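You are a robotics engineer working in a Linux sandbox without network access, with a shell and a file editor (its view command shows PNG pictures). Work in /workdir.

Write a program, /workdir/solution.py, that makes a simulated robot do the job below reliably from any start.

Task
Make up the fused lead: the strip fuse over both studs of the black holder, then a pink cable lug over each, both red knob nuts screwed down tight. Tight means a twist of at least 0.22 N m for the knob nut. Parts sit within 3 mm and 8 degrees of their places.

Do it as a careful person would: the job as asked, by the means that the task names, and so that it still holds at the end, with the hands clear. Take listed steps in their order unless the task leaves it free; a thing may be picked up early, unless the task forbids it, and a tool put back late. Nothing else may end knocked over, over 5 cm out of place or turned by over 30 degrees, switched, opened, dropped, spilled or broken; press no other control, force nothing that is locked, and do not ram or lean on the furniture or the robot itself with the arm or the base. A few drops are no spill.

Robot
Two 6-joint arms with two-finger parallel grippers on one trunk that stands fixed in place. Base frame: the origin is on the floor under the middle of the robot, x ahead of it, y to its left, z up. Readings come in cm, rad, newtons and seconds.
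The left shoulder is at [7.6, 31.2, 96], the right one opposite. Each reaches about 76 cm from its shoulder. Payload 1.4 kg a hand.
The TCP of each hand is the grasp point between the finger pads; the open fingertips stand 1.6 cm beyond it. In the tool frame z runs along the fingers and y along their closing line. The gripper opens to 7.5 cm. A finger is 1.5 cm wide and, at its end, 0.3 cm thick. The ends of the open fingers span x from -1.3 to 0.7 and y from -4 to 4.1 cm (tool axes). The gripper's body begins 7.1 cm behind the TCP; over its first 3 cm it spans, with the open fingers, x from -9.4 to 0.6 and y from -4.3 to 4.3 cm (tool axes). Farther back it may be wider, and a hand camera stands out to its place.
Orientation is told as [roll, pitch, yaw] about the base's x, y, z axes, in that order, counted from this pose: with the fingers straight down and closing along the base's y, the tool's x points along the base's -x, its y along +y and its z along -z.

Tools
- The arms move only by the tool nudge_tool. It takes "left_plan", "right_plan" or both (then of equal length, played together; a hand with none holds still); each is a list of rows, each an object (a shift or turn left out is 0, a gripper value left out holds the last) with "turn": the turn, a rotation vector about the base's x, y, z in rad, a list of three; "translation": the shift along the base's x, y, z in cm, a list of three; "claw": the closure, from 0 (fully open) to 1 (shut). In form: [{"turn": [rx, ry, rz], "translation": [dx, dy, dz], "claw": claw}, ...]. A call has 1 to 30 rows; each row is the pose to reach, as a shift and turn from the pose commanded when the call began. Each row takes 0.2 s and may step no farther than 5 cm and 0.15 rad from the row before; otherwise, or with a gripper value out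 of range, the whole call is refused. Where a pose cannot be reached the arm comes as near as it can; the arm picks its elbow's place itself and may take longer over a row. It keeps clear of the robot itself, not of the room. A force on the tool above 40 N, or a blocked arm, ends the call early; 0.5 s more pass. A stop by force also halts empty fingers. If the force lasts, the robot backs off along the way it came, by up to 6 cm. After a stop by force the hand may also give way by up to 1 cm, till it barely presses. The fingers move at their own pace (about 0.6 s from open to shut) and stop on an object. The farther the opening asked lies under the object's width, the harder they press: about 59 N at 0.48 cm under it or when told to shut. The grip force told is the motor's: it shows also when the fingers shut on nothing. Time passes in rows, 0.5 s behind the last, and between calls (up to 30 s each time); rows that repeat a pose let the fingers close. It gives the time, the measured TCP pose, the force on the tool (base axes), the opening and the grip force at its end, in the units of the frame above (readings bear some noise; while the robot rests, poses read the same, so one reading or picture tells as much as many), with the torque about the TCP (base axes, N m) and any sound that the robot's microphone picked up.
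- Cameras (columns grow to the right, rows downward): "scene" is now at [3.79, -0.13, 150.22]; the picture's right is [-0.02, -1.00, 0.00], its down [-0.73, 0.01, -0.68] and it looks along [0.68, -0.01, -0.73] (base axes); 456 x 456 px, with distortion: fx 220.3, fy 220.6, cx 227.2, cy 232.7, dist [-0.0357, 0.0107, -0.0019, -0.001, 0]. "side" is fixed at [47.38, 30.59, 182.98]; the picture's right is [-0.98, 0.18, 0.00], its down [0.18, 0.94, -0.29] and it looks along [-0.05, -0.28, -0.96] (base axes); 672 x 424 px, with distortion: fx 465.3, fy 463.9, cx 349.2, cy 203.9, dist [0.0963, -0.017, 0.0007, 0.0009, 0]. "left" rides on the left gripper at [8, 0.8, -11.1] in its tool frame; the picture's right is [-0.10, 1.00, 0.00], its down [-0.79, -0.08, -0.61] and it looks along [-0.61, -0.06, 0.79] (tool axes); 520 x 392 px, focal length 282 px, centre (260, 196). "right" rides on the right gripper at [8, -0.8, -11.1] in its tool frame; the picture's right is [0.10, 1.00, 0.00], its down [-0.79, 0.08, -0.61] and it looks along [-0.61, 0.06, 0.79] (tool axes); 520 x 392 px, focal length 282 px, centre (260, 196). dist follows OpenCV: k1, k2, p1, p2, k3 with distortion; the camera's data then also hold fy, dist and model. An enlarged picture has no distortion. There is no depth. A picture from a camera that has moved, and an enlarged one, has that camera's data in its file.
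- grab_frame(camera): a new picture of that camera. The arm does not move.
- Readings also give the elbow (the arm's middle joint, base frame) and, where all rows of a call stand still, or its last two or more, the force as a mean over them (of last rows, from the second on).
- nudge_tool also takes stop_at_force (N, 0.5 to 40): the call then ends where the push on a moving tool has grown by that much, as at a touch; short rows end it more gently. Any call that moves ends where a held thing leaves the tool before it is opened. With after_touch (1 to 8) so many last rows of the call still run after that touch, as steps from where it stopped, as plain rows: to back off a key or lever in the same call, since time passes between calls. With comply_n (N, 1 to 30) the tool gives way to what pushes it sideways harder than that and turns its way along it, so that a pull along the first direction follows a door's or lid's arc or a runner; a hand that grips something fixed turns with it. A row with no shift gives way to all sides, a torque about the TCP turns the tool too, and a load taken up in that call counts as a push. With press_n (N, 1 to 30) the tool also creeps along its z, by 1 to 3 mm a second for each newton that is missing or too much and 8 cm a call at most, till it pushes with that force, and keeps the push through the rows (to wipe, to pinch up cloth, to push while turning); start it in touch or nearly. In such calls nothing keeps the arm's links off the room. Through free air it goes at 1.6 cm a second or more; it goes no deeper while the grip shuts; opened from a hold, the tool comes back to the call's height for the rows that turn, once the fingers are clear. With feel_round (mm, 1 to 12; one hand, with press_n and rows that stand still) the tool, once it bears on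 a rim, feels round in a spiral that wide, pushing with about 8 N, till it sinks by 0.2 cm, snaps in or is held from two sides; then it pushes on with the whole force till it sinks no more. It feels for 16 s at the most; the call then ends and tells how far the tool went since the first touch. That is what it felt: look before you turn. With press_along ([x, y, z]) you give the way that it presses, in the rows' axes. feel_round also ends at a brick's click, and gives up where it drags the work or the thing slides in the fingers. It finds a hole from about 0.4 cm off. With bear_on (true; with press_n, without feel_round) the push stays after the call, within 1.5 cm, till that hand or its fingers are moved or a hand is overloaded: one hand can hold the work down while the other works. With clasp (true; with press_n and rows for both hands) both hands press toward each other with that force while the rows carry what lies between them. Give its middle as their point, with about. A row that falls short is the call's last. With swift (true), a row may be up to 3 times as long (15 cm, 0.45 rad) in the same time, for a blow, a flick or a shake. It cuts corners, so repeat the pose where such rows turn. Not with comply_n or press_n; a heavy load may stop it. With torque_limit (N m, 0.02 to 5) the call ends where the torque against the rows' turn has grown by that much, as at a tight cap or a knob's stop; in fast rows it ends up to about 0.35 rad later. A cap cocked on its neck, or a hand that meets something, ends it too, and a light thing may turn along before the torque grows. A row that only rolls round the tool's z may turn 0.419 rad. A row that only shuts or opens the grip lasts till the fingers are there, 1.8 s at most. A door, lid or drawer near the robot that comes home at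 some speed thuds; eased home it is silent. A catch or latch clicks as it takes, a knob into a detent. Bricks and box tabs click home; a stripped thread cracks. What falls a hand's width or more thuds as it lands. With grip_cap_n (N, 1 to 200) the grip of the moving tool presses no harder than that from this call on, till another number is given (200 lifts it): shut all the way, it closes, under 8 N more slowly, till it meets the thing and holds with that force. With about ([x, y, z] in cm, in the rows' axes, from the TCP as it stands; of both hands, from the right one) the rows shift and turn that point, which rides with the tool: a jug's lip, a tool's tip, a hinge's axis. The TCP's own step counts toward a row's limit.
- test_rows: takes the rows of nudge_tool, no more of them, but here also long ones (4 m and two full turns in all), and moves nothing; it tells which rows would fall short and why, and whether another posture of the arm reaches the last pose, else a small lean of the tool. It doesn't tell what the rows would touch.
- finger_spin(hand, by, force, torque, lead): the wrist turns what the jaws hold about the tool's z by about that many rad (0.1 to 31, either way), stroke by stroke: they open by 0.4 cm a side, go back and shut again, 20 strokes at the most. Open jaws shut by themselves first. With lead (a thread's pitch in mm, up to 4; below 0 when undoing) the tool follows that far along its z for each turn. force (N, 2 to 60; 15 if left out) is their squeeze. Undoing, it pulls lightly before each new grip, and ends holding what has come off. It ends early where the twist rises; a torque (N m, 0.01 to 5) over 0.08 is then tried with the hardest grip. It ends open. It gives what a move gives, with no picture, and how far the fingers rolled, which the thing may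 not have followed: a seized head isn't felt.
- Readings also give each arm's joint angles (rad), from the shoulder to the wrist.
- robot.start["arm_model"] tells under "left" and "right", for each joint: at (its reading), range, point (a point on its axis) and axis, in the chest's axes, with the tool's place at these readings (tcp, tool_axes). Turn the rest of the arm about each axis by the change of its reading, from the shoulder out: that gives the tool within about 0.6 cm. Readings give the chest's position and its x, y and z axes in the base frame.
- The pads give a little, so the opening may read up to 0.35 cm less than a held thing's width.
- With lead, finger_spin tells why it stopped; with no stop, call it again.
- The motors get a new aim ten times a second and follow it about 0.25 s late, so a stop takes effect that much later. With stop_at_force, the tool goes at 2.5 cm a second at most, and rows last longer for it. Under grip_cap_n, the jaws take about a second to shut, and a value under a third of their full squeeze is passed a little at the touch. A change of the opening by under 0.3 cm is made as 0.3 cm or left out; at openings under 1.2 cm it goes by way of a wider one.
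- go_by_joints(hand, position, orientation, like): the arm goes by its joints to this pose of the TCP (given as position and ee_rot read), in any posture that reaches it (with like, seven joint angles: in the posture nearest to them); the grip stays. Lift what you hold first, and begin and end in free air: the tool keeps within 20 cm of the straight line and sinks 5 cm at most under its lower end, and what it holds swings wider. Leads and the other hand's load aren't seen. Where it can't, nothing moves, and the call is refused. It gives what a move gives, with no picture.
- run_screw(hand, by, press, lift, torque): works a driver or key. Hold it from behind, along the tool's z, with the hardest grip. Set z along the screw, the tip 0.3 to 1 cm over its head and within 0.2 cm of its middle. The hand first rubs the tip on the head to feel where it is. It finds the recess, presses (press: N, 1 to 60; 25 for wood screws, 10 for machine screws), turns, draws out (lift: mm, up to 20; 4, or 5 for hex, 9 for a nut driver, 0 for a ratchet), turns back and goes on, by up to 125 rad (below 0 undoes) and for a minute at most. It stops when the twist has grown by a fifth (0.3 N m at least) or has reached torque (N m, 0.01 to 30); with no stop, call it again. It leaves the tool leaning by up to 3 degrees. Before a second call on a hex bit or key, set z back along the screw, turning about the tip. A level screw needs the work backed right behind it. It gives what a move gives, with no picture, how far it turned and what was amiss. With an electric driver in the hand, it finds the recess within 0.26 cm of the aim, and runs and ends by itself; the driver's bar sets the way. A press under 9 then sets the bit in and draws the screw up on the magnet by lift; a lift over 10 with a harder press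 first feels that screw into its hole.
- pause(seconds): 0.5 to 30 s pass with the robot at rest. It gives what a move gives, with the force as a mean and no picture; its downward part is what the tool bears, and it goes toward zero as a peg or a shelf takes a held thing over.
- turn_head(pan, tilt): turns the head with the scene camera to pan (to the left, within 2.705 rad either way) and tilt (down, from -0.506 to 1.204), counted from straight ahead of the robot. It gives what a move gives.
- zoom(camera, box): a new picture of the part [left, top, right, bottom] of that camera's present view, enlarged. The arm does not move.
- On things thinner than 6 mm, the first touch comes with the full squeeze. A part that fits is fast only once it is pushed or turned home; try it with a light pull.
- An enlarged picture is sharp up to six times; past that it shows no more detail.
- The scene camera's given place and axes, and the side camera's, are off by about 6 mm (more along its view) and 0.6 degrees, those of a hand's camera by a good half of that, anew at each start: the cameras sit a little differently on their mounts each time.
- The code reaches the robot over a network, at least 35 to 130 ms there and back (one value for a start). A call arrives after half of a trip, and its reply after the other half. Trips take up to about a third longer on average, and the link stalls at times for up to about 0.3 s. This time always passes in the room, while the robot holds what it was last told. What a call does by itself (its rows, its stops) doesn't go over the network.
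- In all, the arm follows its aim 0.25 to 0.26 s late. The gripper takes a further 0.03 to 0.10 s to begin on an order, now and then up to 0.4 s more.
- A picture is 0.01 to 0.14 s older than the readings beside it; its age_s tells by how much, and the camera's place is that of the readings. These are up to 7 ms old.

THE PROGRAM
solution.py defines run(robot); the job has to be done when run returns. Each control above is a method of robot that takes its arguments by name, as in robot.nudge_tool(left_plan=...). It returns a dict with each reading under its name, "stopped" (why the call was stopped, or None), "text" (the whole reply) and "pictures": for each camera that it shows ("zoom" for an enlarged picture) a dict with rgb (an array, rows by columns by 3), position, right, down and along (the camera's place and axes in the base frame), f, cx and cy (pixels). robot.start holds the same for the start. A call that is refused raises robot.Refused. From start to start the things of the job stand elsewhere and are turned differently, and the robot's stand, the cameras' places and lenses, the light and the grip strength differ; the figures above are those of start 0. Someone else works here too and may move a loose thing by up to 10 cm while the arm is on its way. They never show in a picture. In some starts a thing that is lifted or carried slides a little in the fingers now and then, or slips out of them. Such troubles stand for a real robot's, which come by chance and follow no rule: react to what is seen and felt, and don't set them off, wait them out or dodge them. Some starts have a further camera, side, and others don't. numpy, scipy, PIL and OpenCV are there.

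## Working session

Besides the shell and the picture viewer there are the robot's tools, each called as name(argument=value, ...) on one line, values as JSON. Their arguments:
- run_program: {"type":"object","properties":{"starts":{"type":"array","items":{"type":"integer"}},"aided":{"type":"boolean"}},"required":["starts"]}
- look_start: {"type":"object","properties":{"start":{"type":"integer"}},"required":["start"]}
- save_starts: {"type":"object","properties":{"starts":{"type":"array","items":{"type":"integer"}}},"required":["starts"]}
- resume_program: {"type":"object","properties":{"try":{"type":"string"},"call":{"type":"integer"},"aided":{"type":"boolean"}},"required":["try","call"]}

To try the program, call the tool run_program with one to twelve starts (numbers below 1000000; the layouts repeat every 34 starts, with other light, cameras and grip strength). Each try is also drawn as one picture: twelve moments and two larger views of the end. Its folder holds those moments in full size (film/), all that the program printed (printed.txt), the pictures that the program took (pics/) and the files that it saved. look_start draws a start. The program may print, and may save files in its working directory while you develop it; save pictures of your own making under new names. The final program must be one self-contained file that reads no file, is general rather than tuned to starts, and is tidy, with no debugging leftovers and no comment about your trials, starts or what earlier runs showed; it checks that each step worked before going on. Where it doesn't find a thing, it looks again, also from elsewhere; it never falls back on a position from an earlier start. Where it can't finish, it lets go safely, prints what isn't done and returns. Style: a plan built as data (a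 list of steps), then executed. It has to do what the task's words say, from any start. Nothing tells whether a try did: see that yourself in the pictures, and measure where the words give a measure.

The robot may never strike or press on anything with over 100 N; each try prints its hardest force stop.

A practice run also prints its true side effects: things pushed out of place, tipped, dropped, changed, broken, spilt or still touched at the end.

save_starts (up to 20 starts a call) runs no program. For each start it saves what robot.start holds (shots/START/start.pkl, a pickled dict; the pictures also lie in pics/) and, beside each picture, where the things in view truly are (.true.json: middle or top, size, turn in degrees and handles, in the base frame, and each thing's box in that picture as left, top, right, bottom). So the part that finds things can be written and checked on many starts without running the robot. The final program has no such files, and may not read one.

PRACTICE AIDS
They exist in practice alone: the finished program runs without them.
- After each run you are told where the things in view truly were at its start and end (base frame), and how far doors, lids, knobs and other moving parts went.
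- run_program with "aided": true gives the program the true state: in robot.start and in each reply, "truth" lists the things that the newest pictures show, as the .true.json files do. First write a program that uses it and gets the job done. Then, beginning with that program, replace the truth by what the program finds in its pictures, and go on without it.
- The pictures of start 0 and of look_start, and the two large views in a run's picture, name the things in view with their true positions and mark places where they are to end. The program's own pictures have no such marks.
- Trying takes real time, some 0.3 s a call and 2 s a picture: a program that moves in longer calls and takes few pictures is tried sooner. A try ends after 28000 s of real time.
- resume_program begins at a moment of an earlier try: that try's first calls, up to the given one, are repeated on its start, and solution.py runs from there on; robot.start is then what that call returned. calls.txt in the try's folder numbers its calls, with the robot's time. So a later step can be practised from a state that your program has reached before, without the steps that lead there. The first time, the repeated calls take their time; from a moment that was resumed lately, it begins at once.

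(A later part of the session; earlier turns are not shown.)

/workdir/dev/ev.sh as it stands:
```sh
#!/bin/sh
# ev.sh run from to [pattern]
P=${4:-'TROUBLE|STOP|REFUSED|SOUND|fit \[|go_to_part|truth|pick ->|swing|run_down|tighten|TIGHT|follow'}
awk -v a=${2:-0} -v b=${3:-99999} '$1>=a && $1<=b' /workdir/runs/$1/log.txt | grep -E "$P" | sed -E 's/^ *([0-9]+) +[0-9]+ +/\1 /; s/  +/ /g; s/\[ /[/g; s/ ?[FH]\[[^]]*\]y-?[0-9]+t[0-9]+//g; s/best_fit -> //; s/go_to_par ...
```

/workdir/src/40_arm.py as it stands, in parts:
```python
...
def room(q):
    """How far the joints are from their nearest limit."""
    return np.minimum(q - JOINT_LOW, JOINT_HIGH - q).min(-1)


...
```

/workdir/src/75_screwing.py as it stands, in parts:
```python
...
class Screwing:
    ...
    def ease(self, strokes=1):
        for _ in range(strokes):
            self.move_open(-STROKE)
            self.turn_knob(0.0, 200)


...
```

run_program(starts=[1068,1087,1066,1083,1064,1060,1070,1076,107,102,103,104], aided=true)

```text
start 1068: the program ran to its end; ended at 614 s after 378 calls; force stops 0; side effects: none; picture: runs/029_start1068/film.png
truly, at the start (base frame, cm): strip fuse middle [39.5, -22.0, 80.9], turned -90.0 degrees; crimped ring lug middle [47.9, 22.7, 78.7], turned -90.0 degrees; crimped ring lug middle [20.4, -6.2, 80.0], turned 92.0 degrees; knob nut middle [30.7, -17.3, 80.6], turned -20.0 degrees; knob nut middle [29.5, 16.1, 80.6], turned -106.0 degrees; short power cable middle [19.9, 4.8, 79.9]; fused lead pallet middle [32.0, -3.0, 79.1], turned -90.0 degrees; strip fuse holder middle [37.5, -3.0, 81.3], turned -90.0 degrees; short power cable middle [48.0, 11.7, 78.5]; direction switch middle [56.1, 19.1, 82.6], slid to 0.0 (shut 0.0, open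 0.9); electric screwdriver middle [56.5, 18.8, 80.2], turned -83.0 degrees; torque ring middle [55.0, 28.8, 80.2], turned to -0.0 degrees (shut -60.0, open 60.0); screwdriver bit middle [54.5, 32.9, 80.2], turned to -0.0 degrees (shut 0.0, open 360.0)
truly, at the end (base frame, cm): strip fuse middle [37.6, -3.1, 82.2], turned -90.0 degrees; crimped ring lug middle [36.1, -7.1, 82.4], turned -140.0 degrees; crimped ring lug middle [36.1, 1.1, 82.4], turned 140.0 degrees; knob nut middle [37.5, 0.0, 84.1], turned -95.0 degrees; knob nut middle [37.5, -6.1, 84.1], turned -127.0 degrees
truly, parts that move: direction switch slides from 0 (shut) to 9 (open) mm: 0 at the start, 0 to 0 on the way, 0 at the end; torque ring turns from -60 (shut) to 60 (open) degrees: -0 at the start, -0 to -0 on the way, -0 at the end; screwdriver bit turns from 0 (shut) to 360 (open) degrees: -0 at the start, -0 to -0 on the way, -0 at the end; air screwdriver bit turns from 0 (shut) to 360 (open) degrees: -0 at the start, -0 to -0 on the way, -0 at the end
Trying to put a lug over the left stud: the right arm was stopped: right hand out of reach, approached as far as the arm can.
The fused lead is made up.
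[calls 378 time 614 real 751]

start 1087: the program ran to its end; ended at 588 s after 366 calls; force stops 0; side effects: none; picture: runs/029_start1087/film.png
truly, at the start (base frame, cm): strip fuse middle [39.5, -22.0, 80.9], turned -90.0 degrees; crimped ring lug middle [30.0, 23.5, 80.0], turned -68.0 degrees; crimped ring lug middle [47.5, -7.9, 78.6], turned -108.0 degrees; knob nut middle [29.0, -15.8, 80.6], turned 100.0 degrees; knob nut middle [35.7, 8.1, 80.6], turned 46.0 degrees; short power cable middle [33.0, 13.0, 80.2]; fused lead pallet middle [32.0, -3.0, 79.1], turned -90.0 degrees; strip fuse holder middle [37.5, -3.0, 81.3], turned -90.0 degrees; short power cable middle [44.3, -18.4, 79.8]; direction switch middle [56.1, 19.1, 82.6], slid to 0.0 (shut 0.0, open 0.9); electric screwdriver middle [56.5, 18.8, 80.2], turned -83.0 degrees; torque ring middle [55.0, 28.8, 80.2], turned to -0.0 degrees (shut -60.0, open 60.0); screwdriver trigger middle [58.1, 23.7, 80.2], turned to -0.0 degrees (shut 0.0, open 6.0); screwdriver cord middle [63.6, -21.8, 78.5]; screwdriver bit middle [54.5, 32.9, 80.2], turned to -0.0 degrees (shut 0.0, open 360.0)
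truly, at the end (base frame, cm): strip fuse middle [37.5, -3.0, 82.2], turned -91.0 degrees; crimped ring lug middle [38.9, 1.2, 82.5], turned 40.0 degrees; crimped ring lug middle [38.9, -7.2, 82.4], turned -41.0 degrees; knob nut middle [37.5, -6.1, 84.1], turned -59.0 degrees; knob nut middle [37.5, 0.0, 84.1], turned 35.0 degrees
truly, parts that move: direction switch slides from 0 (shut) to 9 (open) mm: 0 at the start, 0 to 0 on the way, 0 at the end; torque ring turns from -60 (shut) to 60 (open) degrees: -0 at the start, -0 to -0 on the way, -0 at the end; screwdriver trigger turns from 0 (shut) to 6 (open) degrees: -0 at the start, -0 to -0 on the way, -0 at the end; screwdriver bit turns from 0 (shut) to 360 (open) degrees: -0 at the start, -0 to -0 on the way, -0 at the end; air screwdriver bit turns from 0 (shut) to 360 (open) degrees: -0 at the start, -0 to -0 on the way, -0 at the end
The fused lead is made up.
[calls 366 time 588 real 753]

start 1066: the program ran to its end; ended at 555 s after 344 calls; force stops 0; side effects: none; picture: runs/029_start1066/film.png
truly, at the start (base frame, cm): strip fuse middle [39.5, -27.0, 80.9], turned -90.0 degrees; crimped ring lug middle [25.7, 0.4, 80.7], turned -11.0 degrees; crimped ring lug middle [33.3, -30.0, 80.0], turned -39.0 degrees; knob nut middle [41.3, 14.0, 80.6], turned 93.0 degrees; knob nut middle [30.4, -8.1, 80.6], turned -71.0 degrees; short power cable middle [41.9, -36.9, 79.9]; strip fuse holder middle [37.5, -8.0, 81.3], turned -90.0 degrees; fused lead pallet middle [32.0, -8.0, 79.1], turned -90.0 degrees; screwdriver bit middle [54.5, 27.9, 80.2], turned to -0.0 degrees (shut 0.0, open 360.0); torque ring middle [55.0, 23.8, 80.2], turned to -0.0 degrees (shut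 -60.0, open 60.0); short power cable middle [36.3, 1.3, 80.5]; direction switch middle [56.1, 14.1, 82.6], slid to 0.0 (shut 0.0, open 0.9); screwdriver trigger middle [58.1, 18.7, 80.2], turned to -0.0 degrees (shut 0.0, open 6.0); electric screwdriver middle [56.5, 13.8, 80.2], turned -83.0 degrees; air screwdriver bit middle [60.5, 25.1, 78.8], turned to -0.0 degrees (shut 0.0, open 360.0); aluminium chassis plate middle [62.0, 45.5, 82.7], turned -87.0 degrees
truly, at the end (base frame, cm): strip fuse middle [37.5, -8.0, 82.2], turned -89.0 degrees; crimped ring lug middle [35.7, -10.9, 82.3], turned 173.0 degrees; crimped ring lug middle [39.0, -3.9, 82.4], turned 40.0 degrees; knob nut middle [37.5, -11.1, 84.1], turned 37.0 degrees; knob nut middle [37.5, -5.0, 84.1], turned 120.0 degrees
truly, parts that move: screwdriver bit turns from 0 (shut) to 360 (open) degrees: -0 at the start, -0 to -0 on the way, -0 at the end; torque ring turns from -60 (shut) to 60 (open) degrees: -0 at the start, -0 to -0 on the way, -0 at the end; direction switch slides from 0 (shut) to 9 (open) mm: 0 at the start, 0 to 0 on the way, 0 at the end; screwdriver trigger turns from 0 (shut) to 6 (open) degrees: -0 at the start, -0 to -0 on the way, -0 at the end; air screwdriver bit turns from 0 (shut) to 360 (open) degrees: -0 at the start, -0 to -0 on the way, -0 at the end
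The fused lead is made up.
[calls 344 time 555 real 751]

start 1083: the program ran to its end; ended at 708 s after 508 calls; force stops 0; side effects: none; picture: runs/029_start1083/film.png
truly, at the start (base frame, cm): strip fuse middle [39.5, -32.0, 80.9], turned -90.0 degrees; crimped ring lug middle [26.3, -19.0, 80.0], turned 47.0 degrees; crimped ring lug middle [33.9, -37.9, 80.1], turned -63.0 degrees; knob nut middle [43.9, -4.8, 80.6], turned -112.0 degrees; knob nut middle [32.9, 12.4, 80.6], turned -88.0 degrees; short power cable middle [33.9, -11.3, 81.5]; fused lead pallet middle [32.0, -13.0, 79.1], turned -90.0 degrees; strip fuse holder middle [37.5, -13.0, 81.3], turned -90.0 degrees; short power cable middle [39.0, -47.7, 79.3]; board screw middle [53.2, 33.7, 79.1], turned -89.0 degrees; screwdriver bit middle [54.5, 22.9, 80.2], turned to -0.0 degrees (shut 0.0, open 360.0); torque ring middle [55.0, 18.8, 80.2], turned to -0.0 degrees (shut -60.0, open 60.0); power board middle [59.9, 42.5, 82.0], turned -87.0 degrees; direction switch middle [56.1, 9.1, 82.6], slid to 0.0 (shut 0.0, open 0.9); aluminium chassis plate middle [62.0, 40.5, 82.7], turned -87.0 degrees; air screwdriver bit middle [60.5, 20.1, 78.8], turned to -0.0 degrees (shut 0.0, open 360.0)
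truly, at the end (base frame, cm): strip fuse middle [37.4, -13.0, 82.2], turned 90.0 degrees; crimped ring lug middle [29.4, -14.8, 80.4], turned 92.0 degrees; crimped ring lug middle [39.2, -9.6, 82.4], turned 9.0 degrees; knob nut middle [43.9, -4.8, 80.6], turned -112.0 degrees; knob nut middle [32.9, 12.4, 80.6], turned -88.0 degrees
truly, parts that move: screwdriver bit turns from 0 (shut) to 360 (open) degrees: -0 at the start, -0 to -0 on the way, -0 at the end; torque ring turns from -60 (shut) to 60 (open) degrees: -0 at the start, -0 to -0 on the way, -0 at the end; direction switch slides from 0 (shut) to 9 (open) mm: 0 at the start, 0 to 0 on the way, 0 at the end; air screwdriver bit turns from 0 (shut) to 360 (open) degrees: -0 at the start, -0 to -0 on the way, -0 at the end; screwdriver trigger turns from 0 (shut) to 6 (open) degrees: -0 at the start, -0 to -0 on the way, -0 at the end
Trying to put the fuse over both studs: the right arm was stopped: stopped in row 6 (right hand): the held thing left the tool; the commanded pose is now the measured one.
Trying to put a lug over the right stud: a part has left its seat.
Trying to put a lug over the right stud: a part has left its seat.
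Trying to put a lug over the right stud: a part has left its seat.
Trying to put a lug over the right stud: a part has left its seat.
Trying to put a lug over the right stud: a part has left its seat.
Trying to put a lug over the right stud: a part has left its seat.
Not done: put a lug over the right stud; start a nut on the left stud; start a nut on the right stud.
[calls 508 time 708 real 969]

start 1064: the program ran to its end; ended at 907 s after 464 calls; force stops 0; side effects: none; picture: runs/029_start1064/film.png
truly, at the start (base frame, cm): strip fuse middle [39.5, -22.0, 80.9], turned -90.0 degrees; crimped ring lug middle [27.7, -4.4, 80.1], turned -2.0 degrees; crimped ring lug middle [42.9, 10.0, 80.0], turned 113.0 degrees; knob nut middle [17.5, -10.8, 79.3], turned 95.0 degrees; knob nut middle [29.7, 11.9, 80.6], turned 153.0 degrees; short power cable middle [32.7, -10.8, 79.9]; short power cable middle [38.5, 20.1, 79.9]; strip fuse holder middle [37.5, -3.0, 81.3], turned -90.0 degrees; fused lead pallet middle [32.0, -3.0, 79.1], turned -90.0 degrees; screwdriver bit middle [54.5, 32.9, 80.2], turned to -0.0 degrees (shut 0.0, open 360.0); torque ring middle [55.0, 28.8, 80.2], turned to -0.0 degrees (shut -60.0, open 60.0); power board middle [59.9, 52.5, 82.0], turned -87.0 degrees; aluminium chassis plate middle [62.0, 50.5, 82.7], turned -87.0 degrees; screwdriver cord middle [63.6, -21.8, 78.5]; air screwdriver bit middle [60.5, 30.1, 78.8], turned to -0.0 degrees (shut 0.0, open 360.0); screwdriver trigger middle [58.1, 23.7, 80.2], turned to -0.0 degrees (shut 0.0, open 6.0)
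truly, at the end (base frame, cm): strip fuse middle [37.5, -3.1, 82.2], turned -90.0 degrees; crimped ring lug middle [36.2, 1.3, 82.5], turned 137.0 degrees; crimped ring lug middle [39.0, -7.2, 82.4], turned -40.0 degrees; knob nut middle [17.5, -10.8, 79.3], turned 96.0 degrees; knob nut middle [37.5, 0.0, 84.1], turned 166.0 degrees
truly, parts that move: screwdriver bit turns from 0 (shut) to 360 (open) degrees: -0 at the start, -0 to -0 on the way, -0 at the end; torque ring turns from -60 (shut) to 60 (open) degrees: -0 at the start, -0 to -0 on the way, -0 at the end; air screwdriver bit turns from 0 (shut) to 360 (open) degrees: -0 at the start, -0 to -0 on the way, -0 at the end; screwdriver trigger turns from 0 (shut) to 6 (open) degrees: -0 at the start, -0 to -0 on the way, -0 at the end; direction switch slides from 0 (shut) to 9 (open) mm: 0 at the start, 0 to 0 on the way, 0 at the end
Trying to start a nut on the right stud: the left arm was stopped: left hand out of reach, approached as far as the arm can.
Trying to start a nut on the right stud: the right arm was stopped: right hand out of reach, approached as far as the arm can.
Trying to start a nut on the right stud: the nut lies out of reach.
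Trying to start a nut on the right stud: the right arm was stopped: right hand out of reach, approached as far as the arm can.
Trying to start a nut on the right stud: the nut lies out of reach.
Trying to start a nut on the right stud: the left arm was stopped: left hand out of reach, approached as far as the arm can.
Trying to start a nut on the right stud: the nut is no longer where it was.
Trying to start a nut on the right stud: the nut is no longer where it was.
Trying to start a nut on the right stud: the right arm was stopped: right hand out of reach, approached as far as the arm can.
Trying to start a nut on the right stud: the nut lies out of reach.
Not done: start a nut on the right stud.
[calls 464 time 907 real 908]

start 1060: the program ran to its end; ended at 419 s after 267 calls; force stops 0; side effects: none; picture: runs/029_start1060/film.png
truly, at the start (base frame, cm): strip fuse middle [39.5, -27.0, 80.9], turned -90.0 degrees; crimped ring lug middle [20.1, -12.7, 80.0], turned 4.0 degrees; crimped ring lug middle [44.0, 2.0, 80.0], turned 112.0 degrees; knob nut middle [34.0, 4.7, 80.6], turned -132.0 degrees; knob nut middle [41.0, 19.3, 80.6], turned 150.0 degrees; short power cable middle [30.9, -13.0, 81.1]; fused lead pallet middle [32.0, -8.0, 79.1], turned -90.0 degrees; strip fuse holder middle [37.5, -8.0, 81.3], turned -90.0 degrees; short power cable middle [39.8, 12.2, 79.9]; direction switch middle [56.1, 14.1, 82.6], slid to 0.0 (shut 0.0, open 0.9); electric screwdriver middle [56.5, 13.8, 80.2], turned -83.0 degrees; torque ring middle [55.0, 23.8, 80.2], turned to -0.0 degrees (shut -60.0, open 60.0); screwdriver trigger middle [58.1, 18.7, 80.2], turned to -0.0 degrees (shut 0.0, open 6.0); screwdriver bit middle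 [54.5, 27.9, 80.2], turned to -0.0 degrees (shut 0.0, open 360.0); screwdriver cord middle [63.6, -26.8, 78.5]; air screwdriver bit middle [60.5, 25.1, 78.8], turned to -0.0 degrees (shut 0.0, open 360.0)
truly, at the end (base frame, cm): strip fuse middle [37.5, -8.1, 82.2], turned -89.0 degrees; crimped ring lug middle [38.8, -12.3, 82.5], turned -44.0 degrees; crimped ring lug middle [39.0, -3.9, 82.4], turned 39.0 degrees; knob nut middle [37.5, -5.0, 84.1], turned -142.0 degrees; knob nut middle [37.5, -11.1, 84.1], turned 36.0 degrees
truly, parts that move: direction switch slides from 0 (shut) to 9 (open) mm: 0 at the start, 0 to 0 on the way, 0 at the end; torque ring turns from -60 (shut) to 60 (open) degrees: -0 at the start, -0 to -0 on the way, -0 at the end; screwdriver trigger turns from 0 (shut) to 6 (open) degrees: -0 at the start, -0 to -0 on the way, -0 at the end; screwdriver bit turns from 0 (shut) to 360 (open) degrees: -0 at the start, -0 to -0 on the way, -0 at the end; air screwdriver bit turns from 0 (shut) to 360 (open) degrees: -0 at the start, -0 to -0 on the way, -0 at the end
The fused lead is made up.
[calls 267 time 419 real 526]

start 1070: the program ran to its end; ended at 480 s after 299 calls; force stops 0; side effects: none; picture: runs/029_start1070/film.png
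truly, at the start (base frame, cm): strip fuse middle [54.5, -17.0, 80.9], turned -90.0 degrees; crimped ring lug middle [48.7, 25.8, 80.0], turned -124.0 degrees; crimped ring lug middle [34.8, 2.8, 80.0], turned -22.0 degrees; knob nut middle [41.0, 5.5, 80.6], turned 23.0 degrees; knob nut middle [32.9, 10.1, 79.2], turned 30.0 degrees; short power cable middle [42.6, 16.6, 79.9]; short power cable middle [45.1, -0.9, 80.9]; fused lead pallet middle [47.0, 2.0, 79.1], turned -90.0 degrees; strip fuse holder middle [52.5, 2.0, 81.3], turned -90.0 degrees
truly, at the end (base frame, cm): strip fuse middle [52.5, 2.0, 82.2], turned -89.0 degrees; crimped ring lug middle [54.0, 6.1, 82.4], turned 39.0 degrees; crimped ring lug middle [51.1, -2.1, 82.4], turned -139.0 degrees; knob nut middle [52.5, 5.0, 84.1], turned -61.0 degrees; knob nut middle [52.5, -1.1, 84.1], turned -164.0 degrees
truly, parts that move: torque ring turns from -60 (shut) to 60 (open) degrees: -0 at the start, -0 to -0 on the way, -0 at the end; screwdriver bit turns from 0 (shut) to 360 (open) degrees: -0 at the start, -0 to -0 on the way, -0 at the end; direction switch slides from 0 (shut) to 9 (open) mm: 0 at the start, 0 to 0 on the way, 0 at the end; air screwdriver lever turns from 0 (shut) to 6 (open) degrees: -0 at the start, -0 to -0 on the way, -0 at the end
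The fused lead is made up.
[calls 299 time 480 real 605]

start 1076: the program ran to its end; ended at 509 s after 320 calls; force stops 0; side effects: none; picture: runs/029_start1076/film.png
truly, at the start (base frame, cm): strip fuse middle [49.5, -17.0, 80.9], turned -90.0 degrees; crimped ring lug middle [54.4, 20.8, 80.1], turned -77.0 degrees; crimped ring lug middle [33.8, 12.7, 80.0], turned 84.0 degrees; knob nut middle [53.1, 31.0, 80.6], turned -122.0 degrees; knob nut middle [37.1, 23.7, 80.6], turned 123.0 degrees; short power cable middle [35.1, 23.7, 79.9]; fused lead pallet middle [42.0, 2.0, 79.1], turned -90.0 degrees; strip fuse holder middle [47.5, 2.0, 81.3], turned -90.0 degrees; short power cable middle [56.8, 10.1, 79.0]; electric screwdriver middle [66.5, 23.8, 80.2], turned -83.0 degrees; torque ring middle [65.0, 33.8, 80.2], turned to -0.0 degrees (shut -60.0, open 60.0); screwdriver bit middle [64.5, 37.9, 80.2], turned to -0.0 degrees (shut 0.0, open 360.0); screwdriver trigger middle [68.1, 28.7, 80.2], turned to -0.0 degrees (shut 0.0, open 6.0)
truly, at the end (base frame, cm): strip fuse middle [47.6, 2.0, 82.2], turned -91.0 degrees; crimped ring lug middle [46.0, -2.1, 82.4], turned -141.0 degrees; crimped ring lug middle [46.1, 6.1, 82.4], turned 140.0 degrees; knob nut middle [47.5, -1.1, 84.1], turned -179.0 degrees; knob nut middle [47.5, 5.0, 84.1], turned 119.0 degrees
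truly, parts that move: torque ring turns from -60 (shut) to 60 (open) degrees: -0 at the start, -0 to -0 on the way, -0 at the end; screwdriver bit turns from 0 (shut) to 360 (open) degrees: -0 at the start, -0 to -0 on the way, -0 at the end; screwdriver trigger turns from 0 (shut) to 6 (open) degrees: -0 at the start, -0 to -0 on the way, -0 at the end; air screwdriver bit turns from 0 (shut) to 360 (open) degrees: -0 at the start, -0 to -0 on the way, -0 at the end; direction switch slides from 0 (shut) to 9 (open) mm: 0 at the start, 0 to 0 on the way, 0 at the end
The fused lead is made up.
[calls 320 time 509 real 648]

start 107: the program ran to its end; ended at 1442 s after 681 calls; force stops 0; side effects: none; picture: runs/029_start107/film.png
truly, at the start (base frame, cm): strip fuse middle [44.5, -27.0, 80.9], turned -90.0 degrees; crimped ring lug middle [22.9, -13.7, 79.6], turned -65.0 degrees; crimped ring lug middle [35.1, -7.3, 80.0], turned 89.0 degrees; knob nut middle [38.0, 11.1, 80.6], turned 46.0 degrees; knob nut middle [30.7, -0.1, 80.6], turned -122.0 degrees; short power cable middle [27.7, -23.7, 79.8]; fused lead pallet middle [37.0, -8.0, 79.1], turned -90.0 degrees; strip fuse holder middle [42.5, -8.0, 81.3], turned -90.0 degrees; short power cable middle [35.2, 3.7, 79.9]; screwdriver bit middle [59.5, 27.9, 80.2], turned to -0.0 degrees (shut 0.0, open 360.0); torque ring middle [60.0, 23.8, 80.2], turned to -0.0 degrees (shut -60.0, open 60.0); direction switch middle [61.1, 14.1, 82.6], slid to 0.0 (shut 0.0, open 0.9); screwdriver trigger middle [63.1, 18.7, 80.2], turned to -0.0 degrees (shut 0.0, open 6.0); electric screwdriver middle [61.5, 13.8, 80.2], turned -83.0 degrees; air screwdriver bit middle [65.5, 25.1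, 78.8], turned to -0.0 degrees (shut 0.0, open 360.0); board screw middle [57.3, 55.5, 79.6], turned -110.0 degrees
truly, at the end (base frame, cm): strip fuse middle [42.4, -8.0, 82.2], turned 90.0 degrees; crimped ring lug middle [42.5, -12.8, 82.5], turned -89.0 degrees; crimped ring lug middle [42.7, -3.2, 82.5], turned 87.0 degrees; knob nut middle [42.5, -4.9, 83.4], turned 72.0 degrees; knob nut middle [42.5, -11.0, 83.4], turned -152.0 degrees
truly, parts that move: screwdriver bit turns from 0 (shut) to 360 (open) degrees: -0 at the start, -0 to -0 on the way, 0 at the end; torque ring turns from -60 (shut) to 60 (open) degrees: -0 at the start, -0 to -0 on the way, -0 at the end; direction switch slides from 0 (shut) to 9 (open) mm: 0 at the start, 0 to 0 on the way, 0 at the end; screwdriver trigger turns from 0 (shut) to 6 (open) degrees: -0 at the start, -0 to -0 on the way, -0 at the end; air screwdriver bit turns from 0 (shut) to 360 (open) degrees: -0 at the start, -0 to -0 on the way, -0 at the end
Trying to start a nut on the left stud: the nut is not on its stud.
The fused lead is made up.
[calls 681 time 1439 real 2140]

start 102: the program ran to its end; ended at 1552 s after 746 calls; force stops 1, the hardest at 40 N; side effects: none; picture: runs/029_start102/film.png
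truly, at the start (base frame, cm): strip fuse middle [54.5, -22.0, 80.9], turned -90.0 degrees; crimped ring lug middle [38.1, -7.9, 80.0], turned -91.0 degrees; crimped ring lug middle [49.1, 17.7, 80.0], turned 128.0 degrees; knob nut middle [59.8, 31.4, 79.2], turned 140.0 degrees; knob nut middle [39.0, 9.7, 80.6], turned 112.0 degrees; short power cable middle [42.3, 26.4, 79.9]; short power cable middle [37.9, -19.0, 79.9]
truly, at the end (base frame, cm): strip fuse middle [52.5, -3.0, 82.2], turned -90.0 degrees; crimped ring lug middle [52.4, 1.8, 82.5], turned 95.0 degrees; crimped ring lug middle [52.4, -7.8, 82.5], turned -92.0 degrees; knob nut middle [52.5, -6.1, 83.4], turned 174.0 degrees; knob nut middle [52.5, 0.0, 83.4], turned 158.0 degrees
truly, parts that move: torque ring turns from -60 (shut) to 60 (open) degrees: -0 at the start, -0 to -0 on the way, -0 at the end; screwdriver trigger turns from 0 (shut) to 6 (open) degrees: -0 at the start, -0 to -0 on the way, -0 at the end; screwdriver bit turns from 0 (shut) to 360 (open) degrees: -0 at the start, -0 to -0 on the way, 0 at the end; air screwdriver bit turns from 0 (shut) to 360 (open) degrees: -0 at the start, -0 to -0 on the way, -0 at the end; direction switch slides from 0 (shut) to 9 (open) mm: 0 at the start, 0 to 0 on the way, 0 at the end
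Trying to run the right nut down: the fingers do not go round the knob.
Trying to set the right lug straight: the right arm was stopped: stopped in row 15 (right hand): the force on the tool passed its limit at 40 N (the readings are from after the stop); the commanded pose is now the measured one.
Trying to tighten the right nut: the right arm was stopped: stopped in row 6 (right hand): the held thing left the tool; the commanded pose is now the measured one.
The fused lead is made up.
[calls 746 time 1550 real 2169]

start 103: the program ran to its end; ended at 2227 s after 1135 calls; force stops 0; side effects: none; picture: runs/029_start103/film.png
truly, at the start (base frame, cm): strip fuse middle [44.5, -27.0, 80.9], turned -90.0 degrees; crimped ring lug middle [39.4, 12.6, 80.0], turned 71.0 degrees; crimped ring lug middle [47.2, 6.0, 80.0], turned -128.0 degrees; knob nut middle [22.6, -8.5, 79.3], turned 94.0 degrees; knob nut middle [51.5, 18.9, 79.3], turned -93.0 degrees; fused lead pallet middle [37.0, -8.0, 79.1], turned -90.0 degrees; strip fuse holder middle [42.5, -8.0, 81.3], turned -90.0 degrees; short power cable middle [43.1, 23.0, 79.8]; short power cable middle [38.1, 1.2, 79.9]; direction switch middle [61.1, 14.1, 82.6], slid to 0.0 (shut 0.0, open 0.9); torque ring middle [60.0, 23.8, 80.2], turned to -0.0 degrees (shut -60.0, open 60.0); electric screwdriver middle [61.5, 13.8, 80.2], turned -83.0 degrees; screwdriver bit middle [59.5, 27.9, 80.2], turned to -0.0 degrees (shut 0.0, open 360.0); screwdriver trigger middle [63.1, 18.7, 80.2], turned to -0.0 degrees (shut 0.0, open 6.0); air screwdriver bit middle [65.5, 25.1, 78.8], turned to -0.0 degrees (shut 0.0, open 360.0)
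truly, at the end (base frame, cm): strip fuse middle [36.6, 0.9, 82.6], turned 7.0 degrees; crimped ring lug middle [33.2, 2.2, 82.5], turned 103.0 degrees; crimped ring lug middle [38.7, -0.1, 83.2], turned -124.0 degrees; knob nut middle [33.6, 0.7, 83.8], turned 170.0 degrees; knob nut middle [39.6, 1.4, 83.7], turned 114.0 degrees
truly, parts that move: direction switch slides from 0 (shut) to 9 (open) mm: 0 at the start, 0 to 0 on the way, 0 at the end; torque ring turns from -60 (shut) to 60 (open) degrees: -0 at the start, -0 to -0 on the way, -0 at the end; screwdriver bit turns from 0 (shut) to 360 (open) degrees: -0 at the start, -0 to -0 on the way, 0 at the end; screwdriver trigger turns from 0 (shut) to 6 (open) degrees: -0 at the start, -0 to -0 on the way, -0 at the end; air screwdriver bit turns from 0 (shut) to 360 (open) degrees: -0 at the start, -0 to -0 on the way, -0 at the end
Trying to put a lug over the left stud: nudge_tool was refused: row 1 steps farther than a row can; nothing moved.
Trying to put a lug over the right stud: nudge_tool was refused: row 1 steps farther than a row can; nothing moved.
Trying to put a lug over the right stud: nudge_tool was refused: row 1 steps farther than a row can; nothing moved.
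Trying to run the right nut down: the right arm was stopped: stopped in row 7 (right hand): the held thing left the tool; the commanded pose is now the measured one.
Trying to set the right lug straight: the nut is not on its stud.
Trying to start a nut on the right stud: a part has left its seat.
Trying to put a lug over the right stud: the lug is no longer where it was.
Trying to put a lug over the right stud: a part has left its seat.
Trying to put a lug over the left stud: the fingers do not go round the lug.
Trying to put a lug over the left stud: the lug is no longer where it was.
Trying to put a lug over the left stud: the part looks different each time.
Trying to put a lug over the left stud: the part looks different each time.
Trying to put a lug over the left stud: the fingers do not go round the lug.
Trying to put a lug over the left stud: the fingers do not go round the lug.
Trying to put a lug over the left stud: the lug is no longer where it was.
Not done: put a lug over the left stud; put a lug over the right stud; start a nut on the left stud; start a nut on the right stud; set the right lug straight; tighten the left nut; tighten the right nut; check the lead with the hands clear.
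[calls 1135 time 2227 real 3528]

start 104: the program ran to its end; ended at 2199 s after 1132 calls; force stops 0; side effects: none; picture: runs/029_start104/film.png
truly, at the start (base frame, cm): strip fuse middle [54.5, -22.0, 80.9], turned -90.0 degrees; crimped ring lug middle [39.4, 15.1, 80.0], turned 35.0 degrees; crimped ring lug middle [38.8, -12.2, 80.2], turned 144.0 degrees; knob nut middle [49.9, 11.4, 80.6], turned 149.0 degrees; knob nut middle [61.5, -11.5, 79.3], turned -91.0 degrees; short power cable middle [48.5, 21.4, 79.9]
truly, at the end (base frame, cm): strip fuse middle [52.5, -2.9, 82.2], turned -89.0 degrees; crimped ring lug middle [52.5, 1.8, 82.5], turned 89.0 degrees; crimped ring lug middle [52.5, -7.8, 82.5], turned -91.0 degrees; knob nut middle [52.5, 0.1, 83.4], turned -138.0 degrees; knob nut middle [52.5, -6.0, 83.4], turned -78.0 degrees
truly, parts that move: torque ring turns from -60 (shut) to 60 (open) degrees: -0 at the start, -0 to -0 on the way, -0 at the end; screwdriver trigger turns from 0 (shut) to 6 (open) degrees: -0 at the start, -0 to -0 on the way, -0 at the end; screwdriver bit turns from 0 (shut) to 360 (open) degrees: -0 at the start, -0 to -0 on the way, -0 at the end; air screwdriver bit turns from 0 (shut) to 360 (open) degrees: -0 at the start, -0 to -0 on the way, -0 at the end; direction switch slides from 0 (shut) to 9 (open) mm: 0 at the start, 0 to 0 on the way, 0 at the end
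Trying to put a lug over the right stud: a part has left its seat.
Trying to put a lug over the left stud: the lug does not go over the stud.
Trying to put a lug over the left stud: the right arm was stopped: stopped in row 6 (right hand): the held thing left the tool; the commanded pose is now the measured one.
The fused lead is made up.
[calls 1132 time 2197 real 2910]
```

```bash
cd /workdir; W=170 dev/ev.sh 029_start103 0 1135 'TROUBLE|STOP|REFUSED|SOUND|fit \[|go_to_part|swing|run_down|tighten|TIGHT|follow' | head -60
```

```text
20 fit ['fuse', 0]
29 fuse right from [44.8 -26.5 82.3] lean1 side1 x90body FIT [42.6 -7.9 83.4] lean0 side0 x90cam c0.1
61 fit ['lug', 1]
71 lug left from [41.1 15.1 80.9] lean1 side1 x70cam FIT [45.0 -2.9 83.6] lean0 side0 x40body c-0.3
93 REFUSED nudge_tool was refused: row 1 steps farther than a row can; nothing moved
93 TROUBLE in settle : nudge_tool was refused: row 1 steps farther than a row can; nothing moved
105 fit ['lug', 1]
115 lug right from [40.5 13.9 80.8] lean21 side-3 x67cam FIT [44.7 -3.1 83.6] lean20 side-0 x40cam c0.1
201 fit ['lug', -1]
212 lug left from [45.6 5.7 80.8] lean11 side11 x-128cam FIT [40.1 -12.7 83.6] lean12 side12 x-140cam c0.1
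229 REFUSED nudge_tool was refused: row 1 steps farther than a row can; nothing moved
229 TROUBLE in settle : nudge_tool was refused: row 1 steps farther than a row can; nothing moved
242 fit ['lug', -1]
252 lug left from [45.6 6.8 80.8] lean22 side10 x-128cam FIT [40.4 -12.4 83.7] lean23 side12 x-144cam c0.5
285 REFUSED nudge_tool was refused: row 1 steps farther than a row can; nothing moved
285 TROUBLE in settle : nudge_tool was refused: row 1 steps farther than a row can; nothing moved
298 fit ['lug', -1]
310 lug left from [45.0 6.3 80.2] lean11 side1 x-120body FIT [39.4 -11.5 83.6] lean10 side0 x-170body c2.1
355 fit ['nut', 1]
367 nut right from [21.7 -8.9 80.4] lean22 side22 x5cam REST [34.6 -15.9 81.8] lean0 side0 x90cam c6.9
386 fit ['nut', 1]
397 nut right from [34.3 -16.2 81.2] lean50 side8 x82cam REST [34.5 -16.5 82.2] lean35 side6 x-85body c4.8
414 fit ['nut', 1]
425 nut right from [34.8 -16.8 82.3] lean9 side0 x30cam FIT [42.6 -5.0 85.9] lean9 side-0 x60cam c-0.5
462 swing -> 1 -48.9 nut height 0.62
462 fit ['nut', -1]
471 nut left from [52.8 19.7 79.6] lean24 side11 x-6cam REST [34.6 -15.5 81.7] lean18 side-0 x-90cam c10.3
490 fit ['nut', -1]
501 nut right from [34.1 -15.2 81.5] lean29 side10 x-84body REST [34.7 -4.8 82.0] lean51 side-0 x90cam c6.7
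521 fit ['nut', -1]
531 nut right from [34.3 -4.9 82.3] lean10 side-1 x63cam FIT [42.5 -11.1 85.9] lean9 side0 x60cam c-0.5
562 swing -> -1 -87.1 nut height 0.57
562 run_down [1]
674 stroke -> TIGHT gap2.5 tw 0.0 0.1 0.1 0.2 0.2 0.5 n38.5 drift[0.1 0.1 0.0]
680 swing -> 1 -109.8 nut height -0.15
680 swing_lug 113
687 follow -> right [48.6 -7.3 83.2 ] lean20 side20 x-21cam .. [42.2 1.3 83.2 ] lean20 side-11 x96cam miss [0.0 -0.2 -0.1] gap1.26
692 swing -> 1 7.9 nut height -0.13
692 swing_lug -17
700 follow -> left [41.8 1.6 83.2] lean10 side-1 x-82cam .. [43.7 1.6 83.2] lean10 side2 x-100cam miss [-0.4 0.3 -0.2] gap1.23
705 swing -> 1 -1.9 nut height -0.14
705 run_down [-1]
810 stroke -> TIGHT gap2.6 tw 0.0 0.0 0.1 0.2 0.4 0.7 n37.7 drift[0.1 0.0 0.0]
812 STOP nudge_tool stopped in row 7 (right hand): the held thing left the tool; the commanded pose is now the measured one []
812 TROUBLE in follow : the right arm was stopped: stopped in row 7 (right hand): the held thing left the tool; the commanded pose is now the measured one
818 swing -> -1 -129.5 nut height -0.20
818 swing_lug 132
825 follow -> right [37.6 -6.8 83.2] lean0 side-0 x-40body .. [43. -17.4 83.2] lean0 side0 x93body miss [-3.2 4.8 1.5] gap1.44
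829 TROUBLE in swing : the nut is not on its stud
831 fit ['nut', -1]
839 TROUBLE in survey : a part has left its seat
841 fit ['lug', -1]
851 lug right from [30.9 -11.2 81.5] lean24 side24 x118body REST [33.8 12.0 81.6] lean46 side-46 x90cam c6.6
855 TROUBLE in pick : the lug is no longer where it was
861 fit ['lug', -1]
868 TROUBLE in survey : a part has left its seat
870 fit ['lug', 1]
886 lug right from [38.3 -19.8 82.4] lean8 side5 x25body REST [29.0 -27.8 81.6] lean22 side-22 x-90cam c8.4
898 TROUBLE in pick : the fingers do not go round the lug
903 fit ['lug', 1]
```

```bash
cd /workdir && R=runs/029_start103; awk '$1>=806 && $1<=829' $R/log.txt | cut -c1-200 | sed -E 's/^ *([0-9]+) +[0-9]+ +/\1 /; s/  +/ /g'; awk '$1>=78 && $1<=93' $R/log.txt | cut -c1-160 | sed -E 's/^ *([0-9]+) +[0-9]+ +/\1 /; s/  +/ /g' | tail -12; sed -n '88,96p' $R/calls.txt | cut -c1-300
```

```text
806 stroke -> gap2.76 tw 0.08 0.09 0.07 0.12 n37.00 drift[0.26 0.08 0.01]
810 stroke -> TIGHT gap2.61 tw 0.09 0.07 0.12 0.27 0.46 0.78 n37.75 drift[0.19 0.07 0.01]
810 ease 1
812 STOP nudge_tool stopped in row 7 (right hand): the held thing left the tool; the commanded pose is now the measured one []
812 TROUBLE in follow : the right arm was stopped: stopped in row 7 (right hand): the held thing left the tool; the commanded pose is now the measured one
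812 clear_hands []
817 CKPT
817 straighten [-1]
818 best_fit -> d237 nut [ 42.68 -11.01 82. ] y19 t0 tr0.79 ERR[-0.01 -0.08 -0.2 ] true y18 t0
818 best_fit -> d238 lug [ 42.67 -10.99 81.9 ] y140 t0 tr0.76 ERR[-0.08 -0.02 0.04] true y139 t0
818 truth F[42.6,-7.9,82.2]y-90t0 L[42.6,-3.2,82.5]y87t0 L[41.2,-9.9,82.5]y139t0 N[42.5,-4.9,83.4]y87t0 N[42.5,-11.0,83.4]y18t0
818 swing -> -1 -129.5 nut height -0.20
818 swing_lug 132
820 find_holder -> d239 m0.54 shown59 d[-0.39 0.22 -0.21] [-0.12 -0.96 -0.31]
824 settle -> right miss [ 0.1 -0.06 -0.03] 0.2
824 reach_for -> short -0.03
825 follow -> right [37.67 -6.84 83.24] lean0 side-0 x-40body .. [ 43. -17.47 83.24] lean0 side0 x93body miss [-3.28 4.8 1.54] gap1.44
827 CKPT
827 straighten [-1]
829 best_fit -> d240 nut [ 42.68 -11. 81.94] y30 t0 tr0.06 ERR[ 3.69 6.73 -1.26] true y94 t6
829 TROUBLE in swing : the nut is not on its stud
829 clear_hands []
81 reach_for -> short 0.03
82 pick -> gap 1.17 f 55.0
84 best_fit -> d031 lug [38.91 12.39 81.51] y70 t5 tr0.90 ERR[ 1.05 1.05 -0.47] true y71 t3
84 measure -> gap 1.17 slip [-0.19 -0. -0.03] [-0.34 0.49 -0.25]
84 put_on 
85 line_up 
91 settle -> left miss [0.12 0. 0.49] 0.3
92 find_holder -> d032 m0.52 shown87 d[1.01 0.04 0.54] [1.15 1.02 0.09]
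92 best_fit -> d033 lug [41.67 -4.86 84.97] y40 t2 tr0.85 ERR[ 0.04 0.14 -0.32] true y40 t1
92 measure -> gap 1.17 slip [-0.24 0.01 0.05] [-0.41 1.34 -0.06]
93 REFUSED nudge_tool was refused: row 1 steps farther than a row can; nothing moved
93 TROUBLE in settle : nudge_tool was refused: row 1 steps farther than a row can; nothing moved
88 146.2 s nudge_tool
89 148.4 s nudge_tool
90 149.7 s nudge_tool
91 151.9 s nudge_tool
92 151.9 s zoom
93 153.8 s nudge_tool
94 157.4 s nudge_tool
95 158.6 s nudge_tool
96 160.8 s nudge_tool
```

```bash
cd /workdir
W=150 dev/ev.sh 029_start1083 95 260 'TROUBLE|STOP|REFUSED|SOUND|fit \[|go_to_part|truth' | head -24; n=$(grep -m1 'left its seat' runs/029_start1083/log.txt | awk '{print $1}'); awk -v n=$n '$1>=n-12 && $1<=n' runs/029_start1083/log.txt | grep -v -E 'settle|find_holder|truth' | cut -c1-130 | sed -E 's/^ *([0-9]+) +[0-9]+ +/\1 /; s/  +/ /g' | tail -14
```

```text
112 truth L[29.4,-14.8,80.4]y92t57 L[33.9,-37.9,80.1]y-63t2 N[43.9,-4.8,80.6]y-112t0 N[32.9,12.4,80.6]y-88t0
112 fit ['lug', 1]
120 truth L[29.4,-14.8,80.4]y92t57 L[33.9,-37.9,80.1]y-63t2 N[43.9,-4.8,80.6]y-112t0 N[32.9,12.4,80.6]y-88t0
122 lug right from [33.9 -37.6 81.1] lean8 side2 x-63cam FIT [40.1 -9.3 83.6] lean10 side0 x10cam c1.5
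158 truth L[29.4,-14.8,80.4]y92t57 L[39.2,-9.6,82.4]y10t6 N[43.9,-4.8,80.6]y-112t0 N[32.9,12.4,80.6]y-88t0
158 fit ['lug', -1]
166 TROUBLE in survey : a part has left its seat
168 fit ['lug', 1]
175 truth L[29.4,-14.8,80.4]y92t57 L[39.2,-9.6,82.4]y10t6 N[43.9,-4.8,80.6]y-112t0 N[32.9,12.4,80.6]y-88t0
177 lug right from [40.6 -9.1 82.5] lean11 side1 x9cam FIT [40.1 -9.3 83.6] lean10 side-0 x10cam c2.0
233 truth L[29.4,-14.8,80.4]y92t57 L[39.3,-9.6,82.4]y10t6 N[43.9,-4.8,80.6]y-112t0 N[32.9,12.4,80.6]y-88t0
233 fit ['lug', -1]
241 TROUBLE in survey : a part has left its seat
243 fit ['lug', 1]
250 truth L[29.4,-14.8,80.4]y92t57 L[39.3,-9.6,82.4]y10t6 N[43.9,-4.8,80.6]y-112t0 N[32.9,12.4,80.6]y-88t0
252 lug right from [40.3 -9.2 83.2] lean9 side7 x9cam FIT [40.1 -9.3 83.6] lean10 side0 x10cam c1.6
157 check_seat lug 1
158 best_fit -> d052 lug [37.39 -9.8 81.87] y10 t8 tr0.84 ERR[ 0.2 0.02 -0.14] true y10 t6
158 off_seat -> [0.06 0.05 0.09]
158 check_seat -> ok
158 CKPT
158 fit ['lug', -1]
158 survey 
162 best_fit -> d053 nut [37.32 -9.93 81.82] y14 t0 tr0.16 ERR[-6.39 -5.22 2.42] true y-112 t0
163 best_fit -> d054 lug [ 28.78 -16.44 80.34] y98 t70 tr0.85 ERR[-0.08 0.1 0.21] true y92 t57
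164 best_fit -> d055 lug [ 38.57 -10.25 79.47] y11 t1 tr0.88 ERR[ 1.3 -0.38 -2.29] true y10 t6
165 best_fit -> d056 nut [43.68 -4.72 79.5 ] y8 t2 tr0.93 ERR[-0.07 0. 0.1 ] true y-112 t0
166 best_fit -> d057 nut [32.71 12.61 79.52] y32 t1 tr0.91 ERR[-0.02 0.1 0.12] true y-88 t0
166 TROUBLE in survey : a part has left its seat
166 clear_hands []
```

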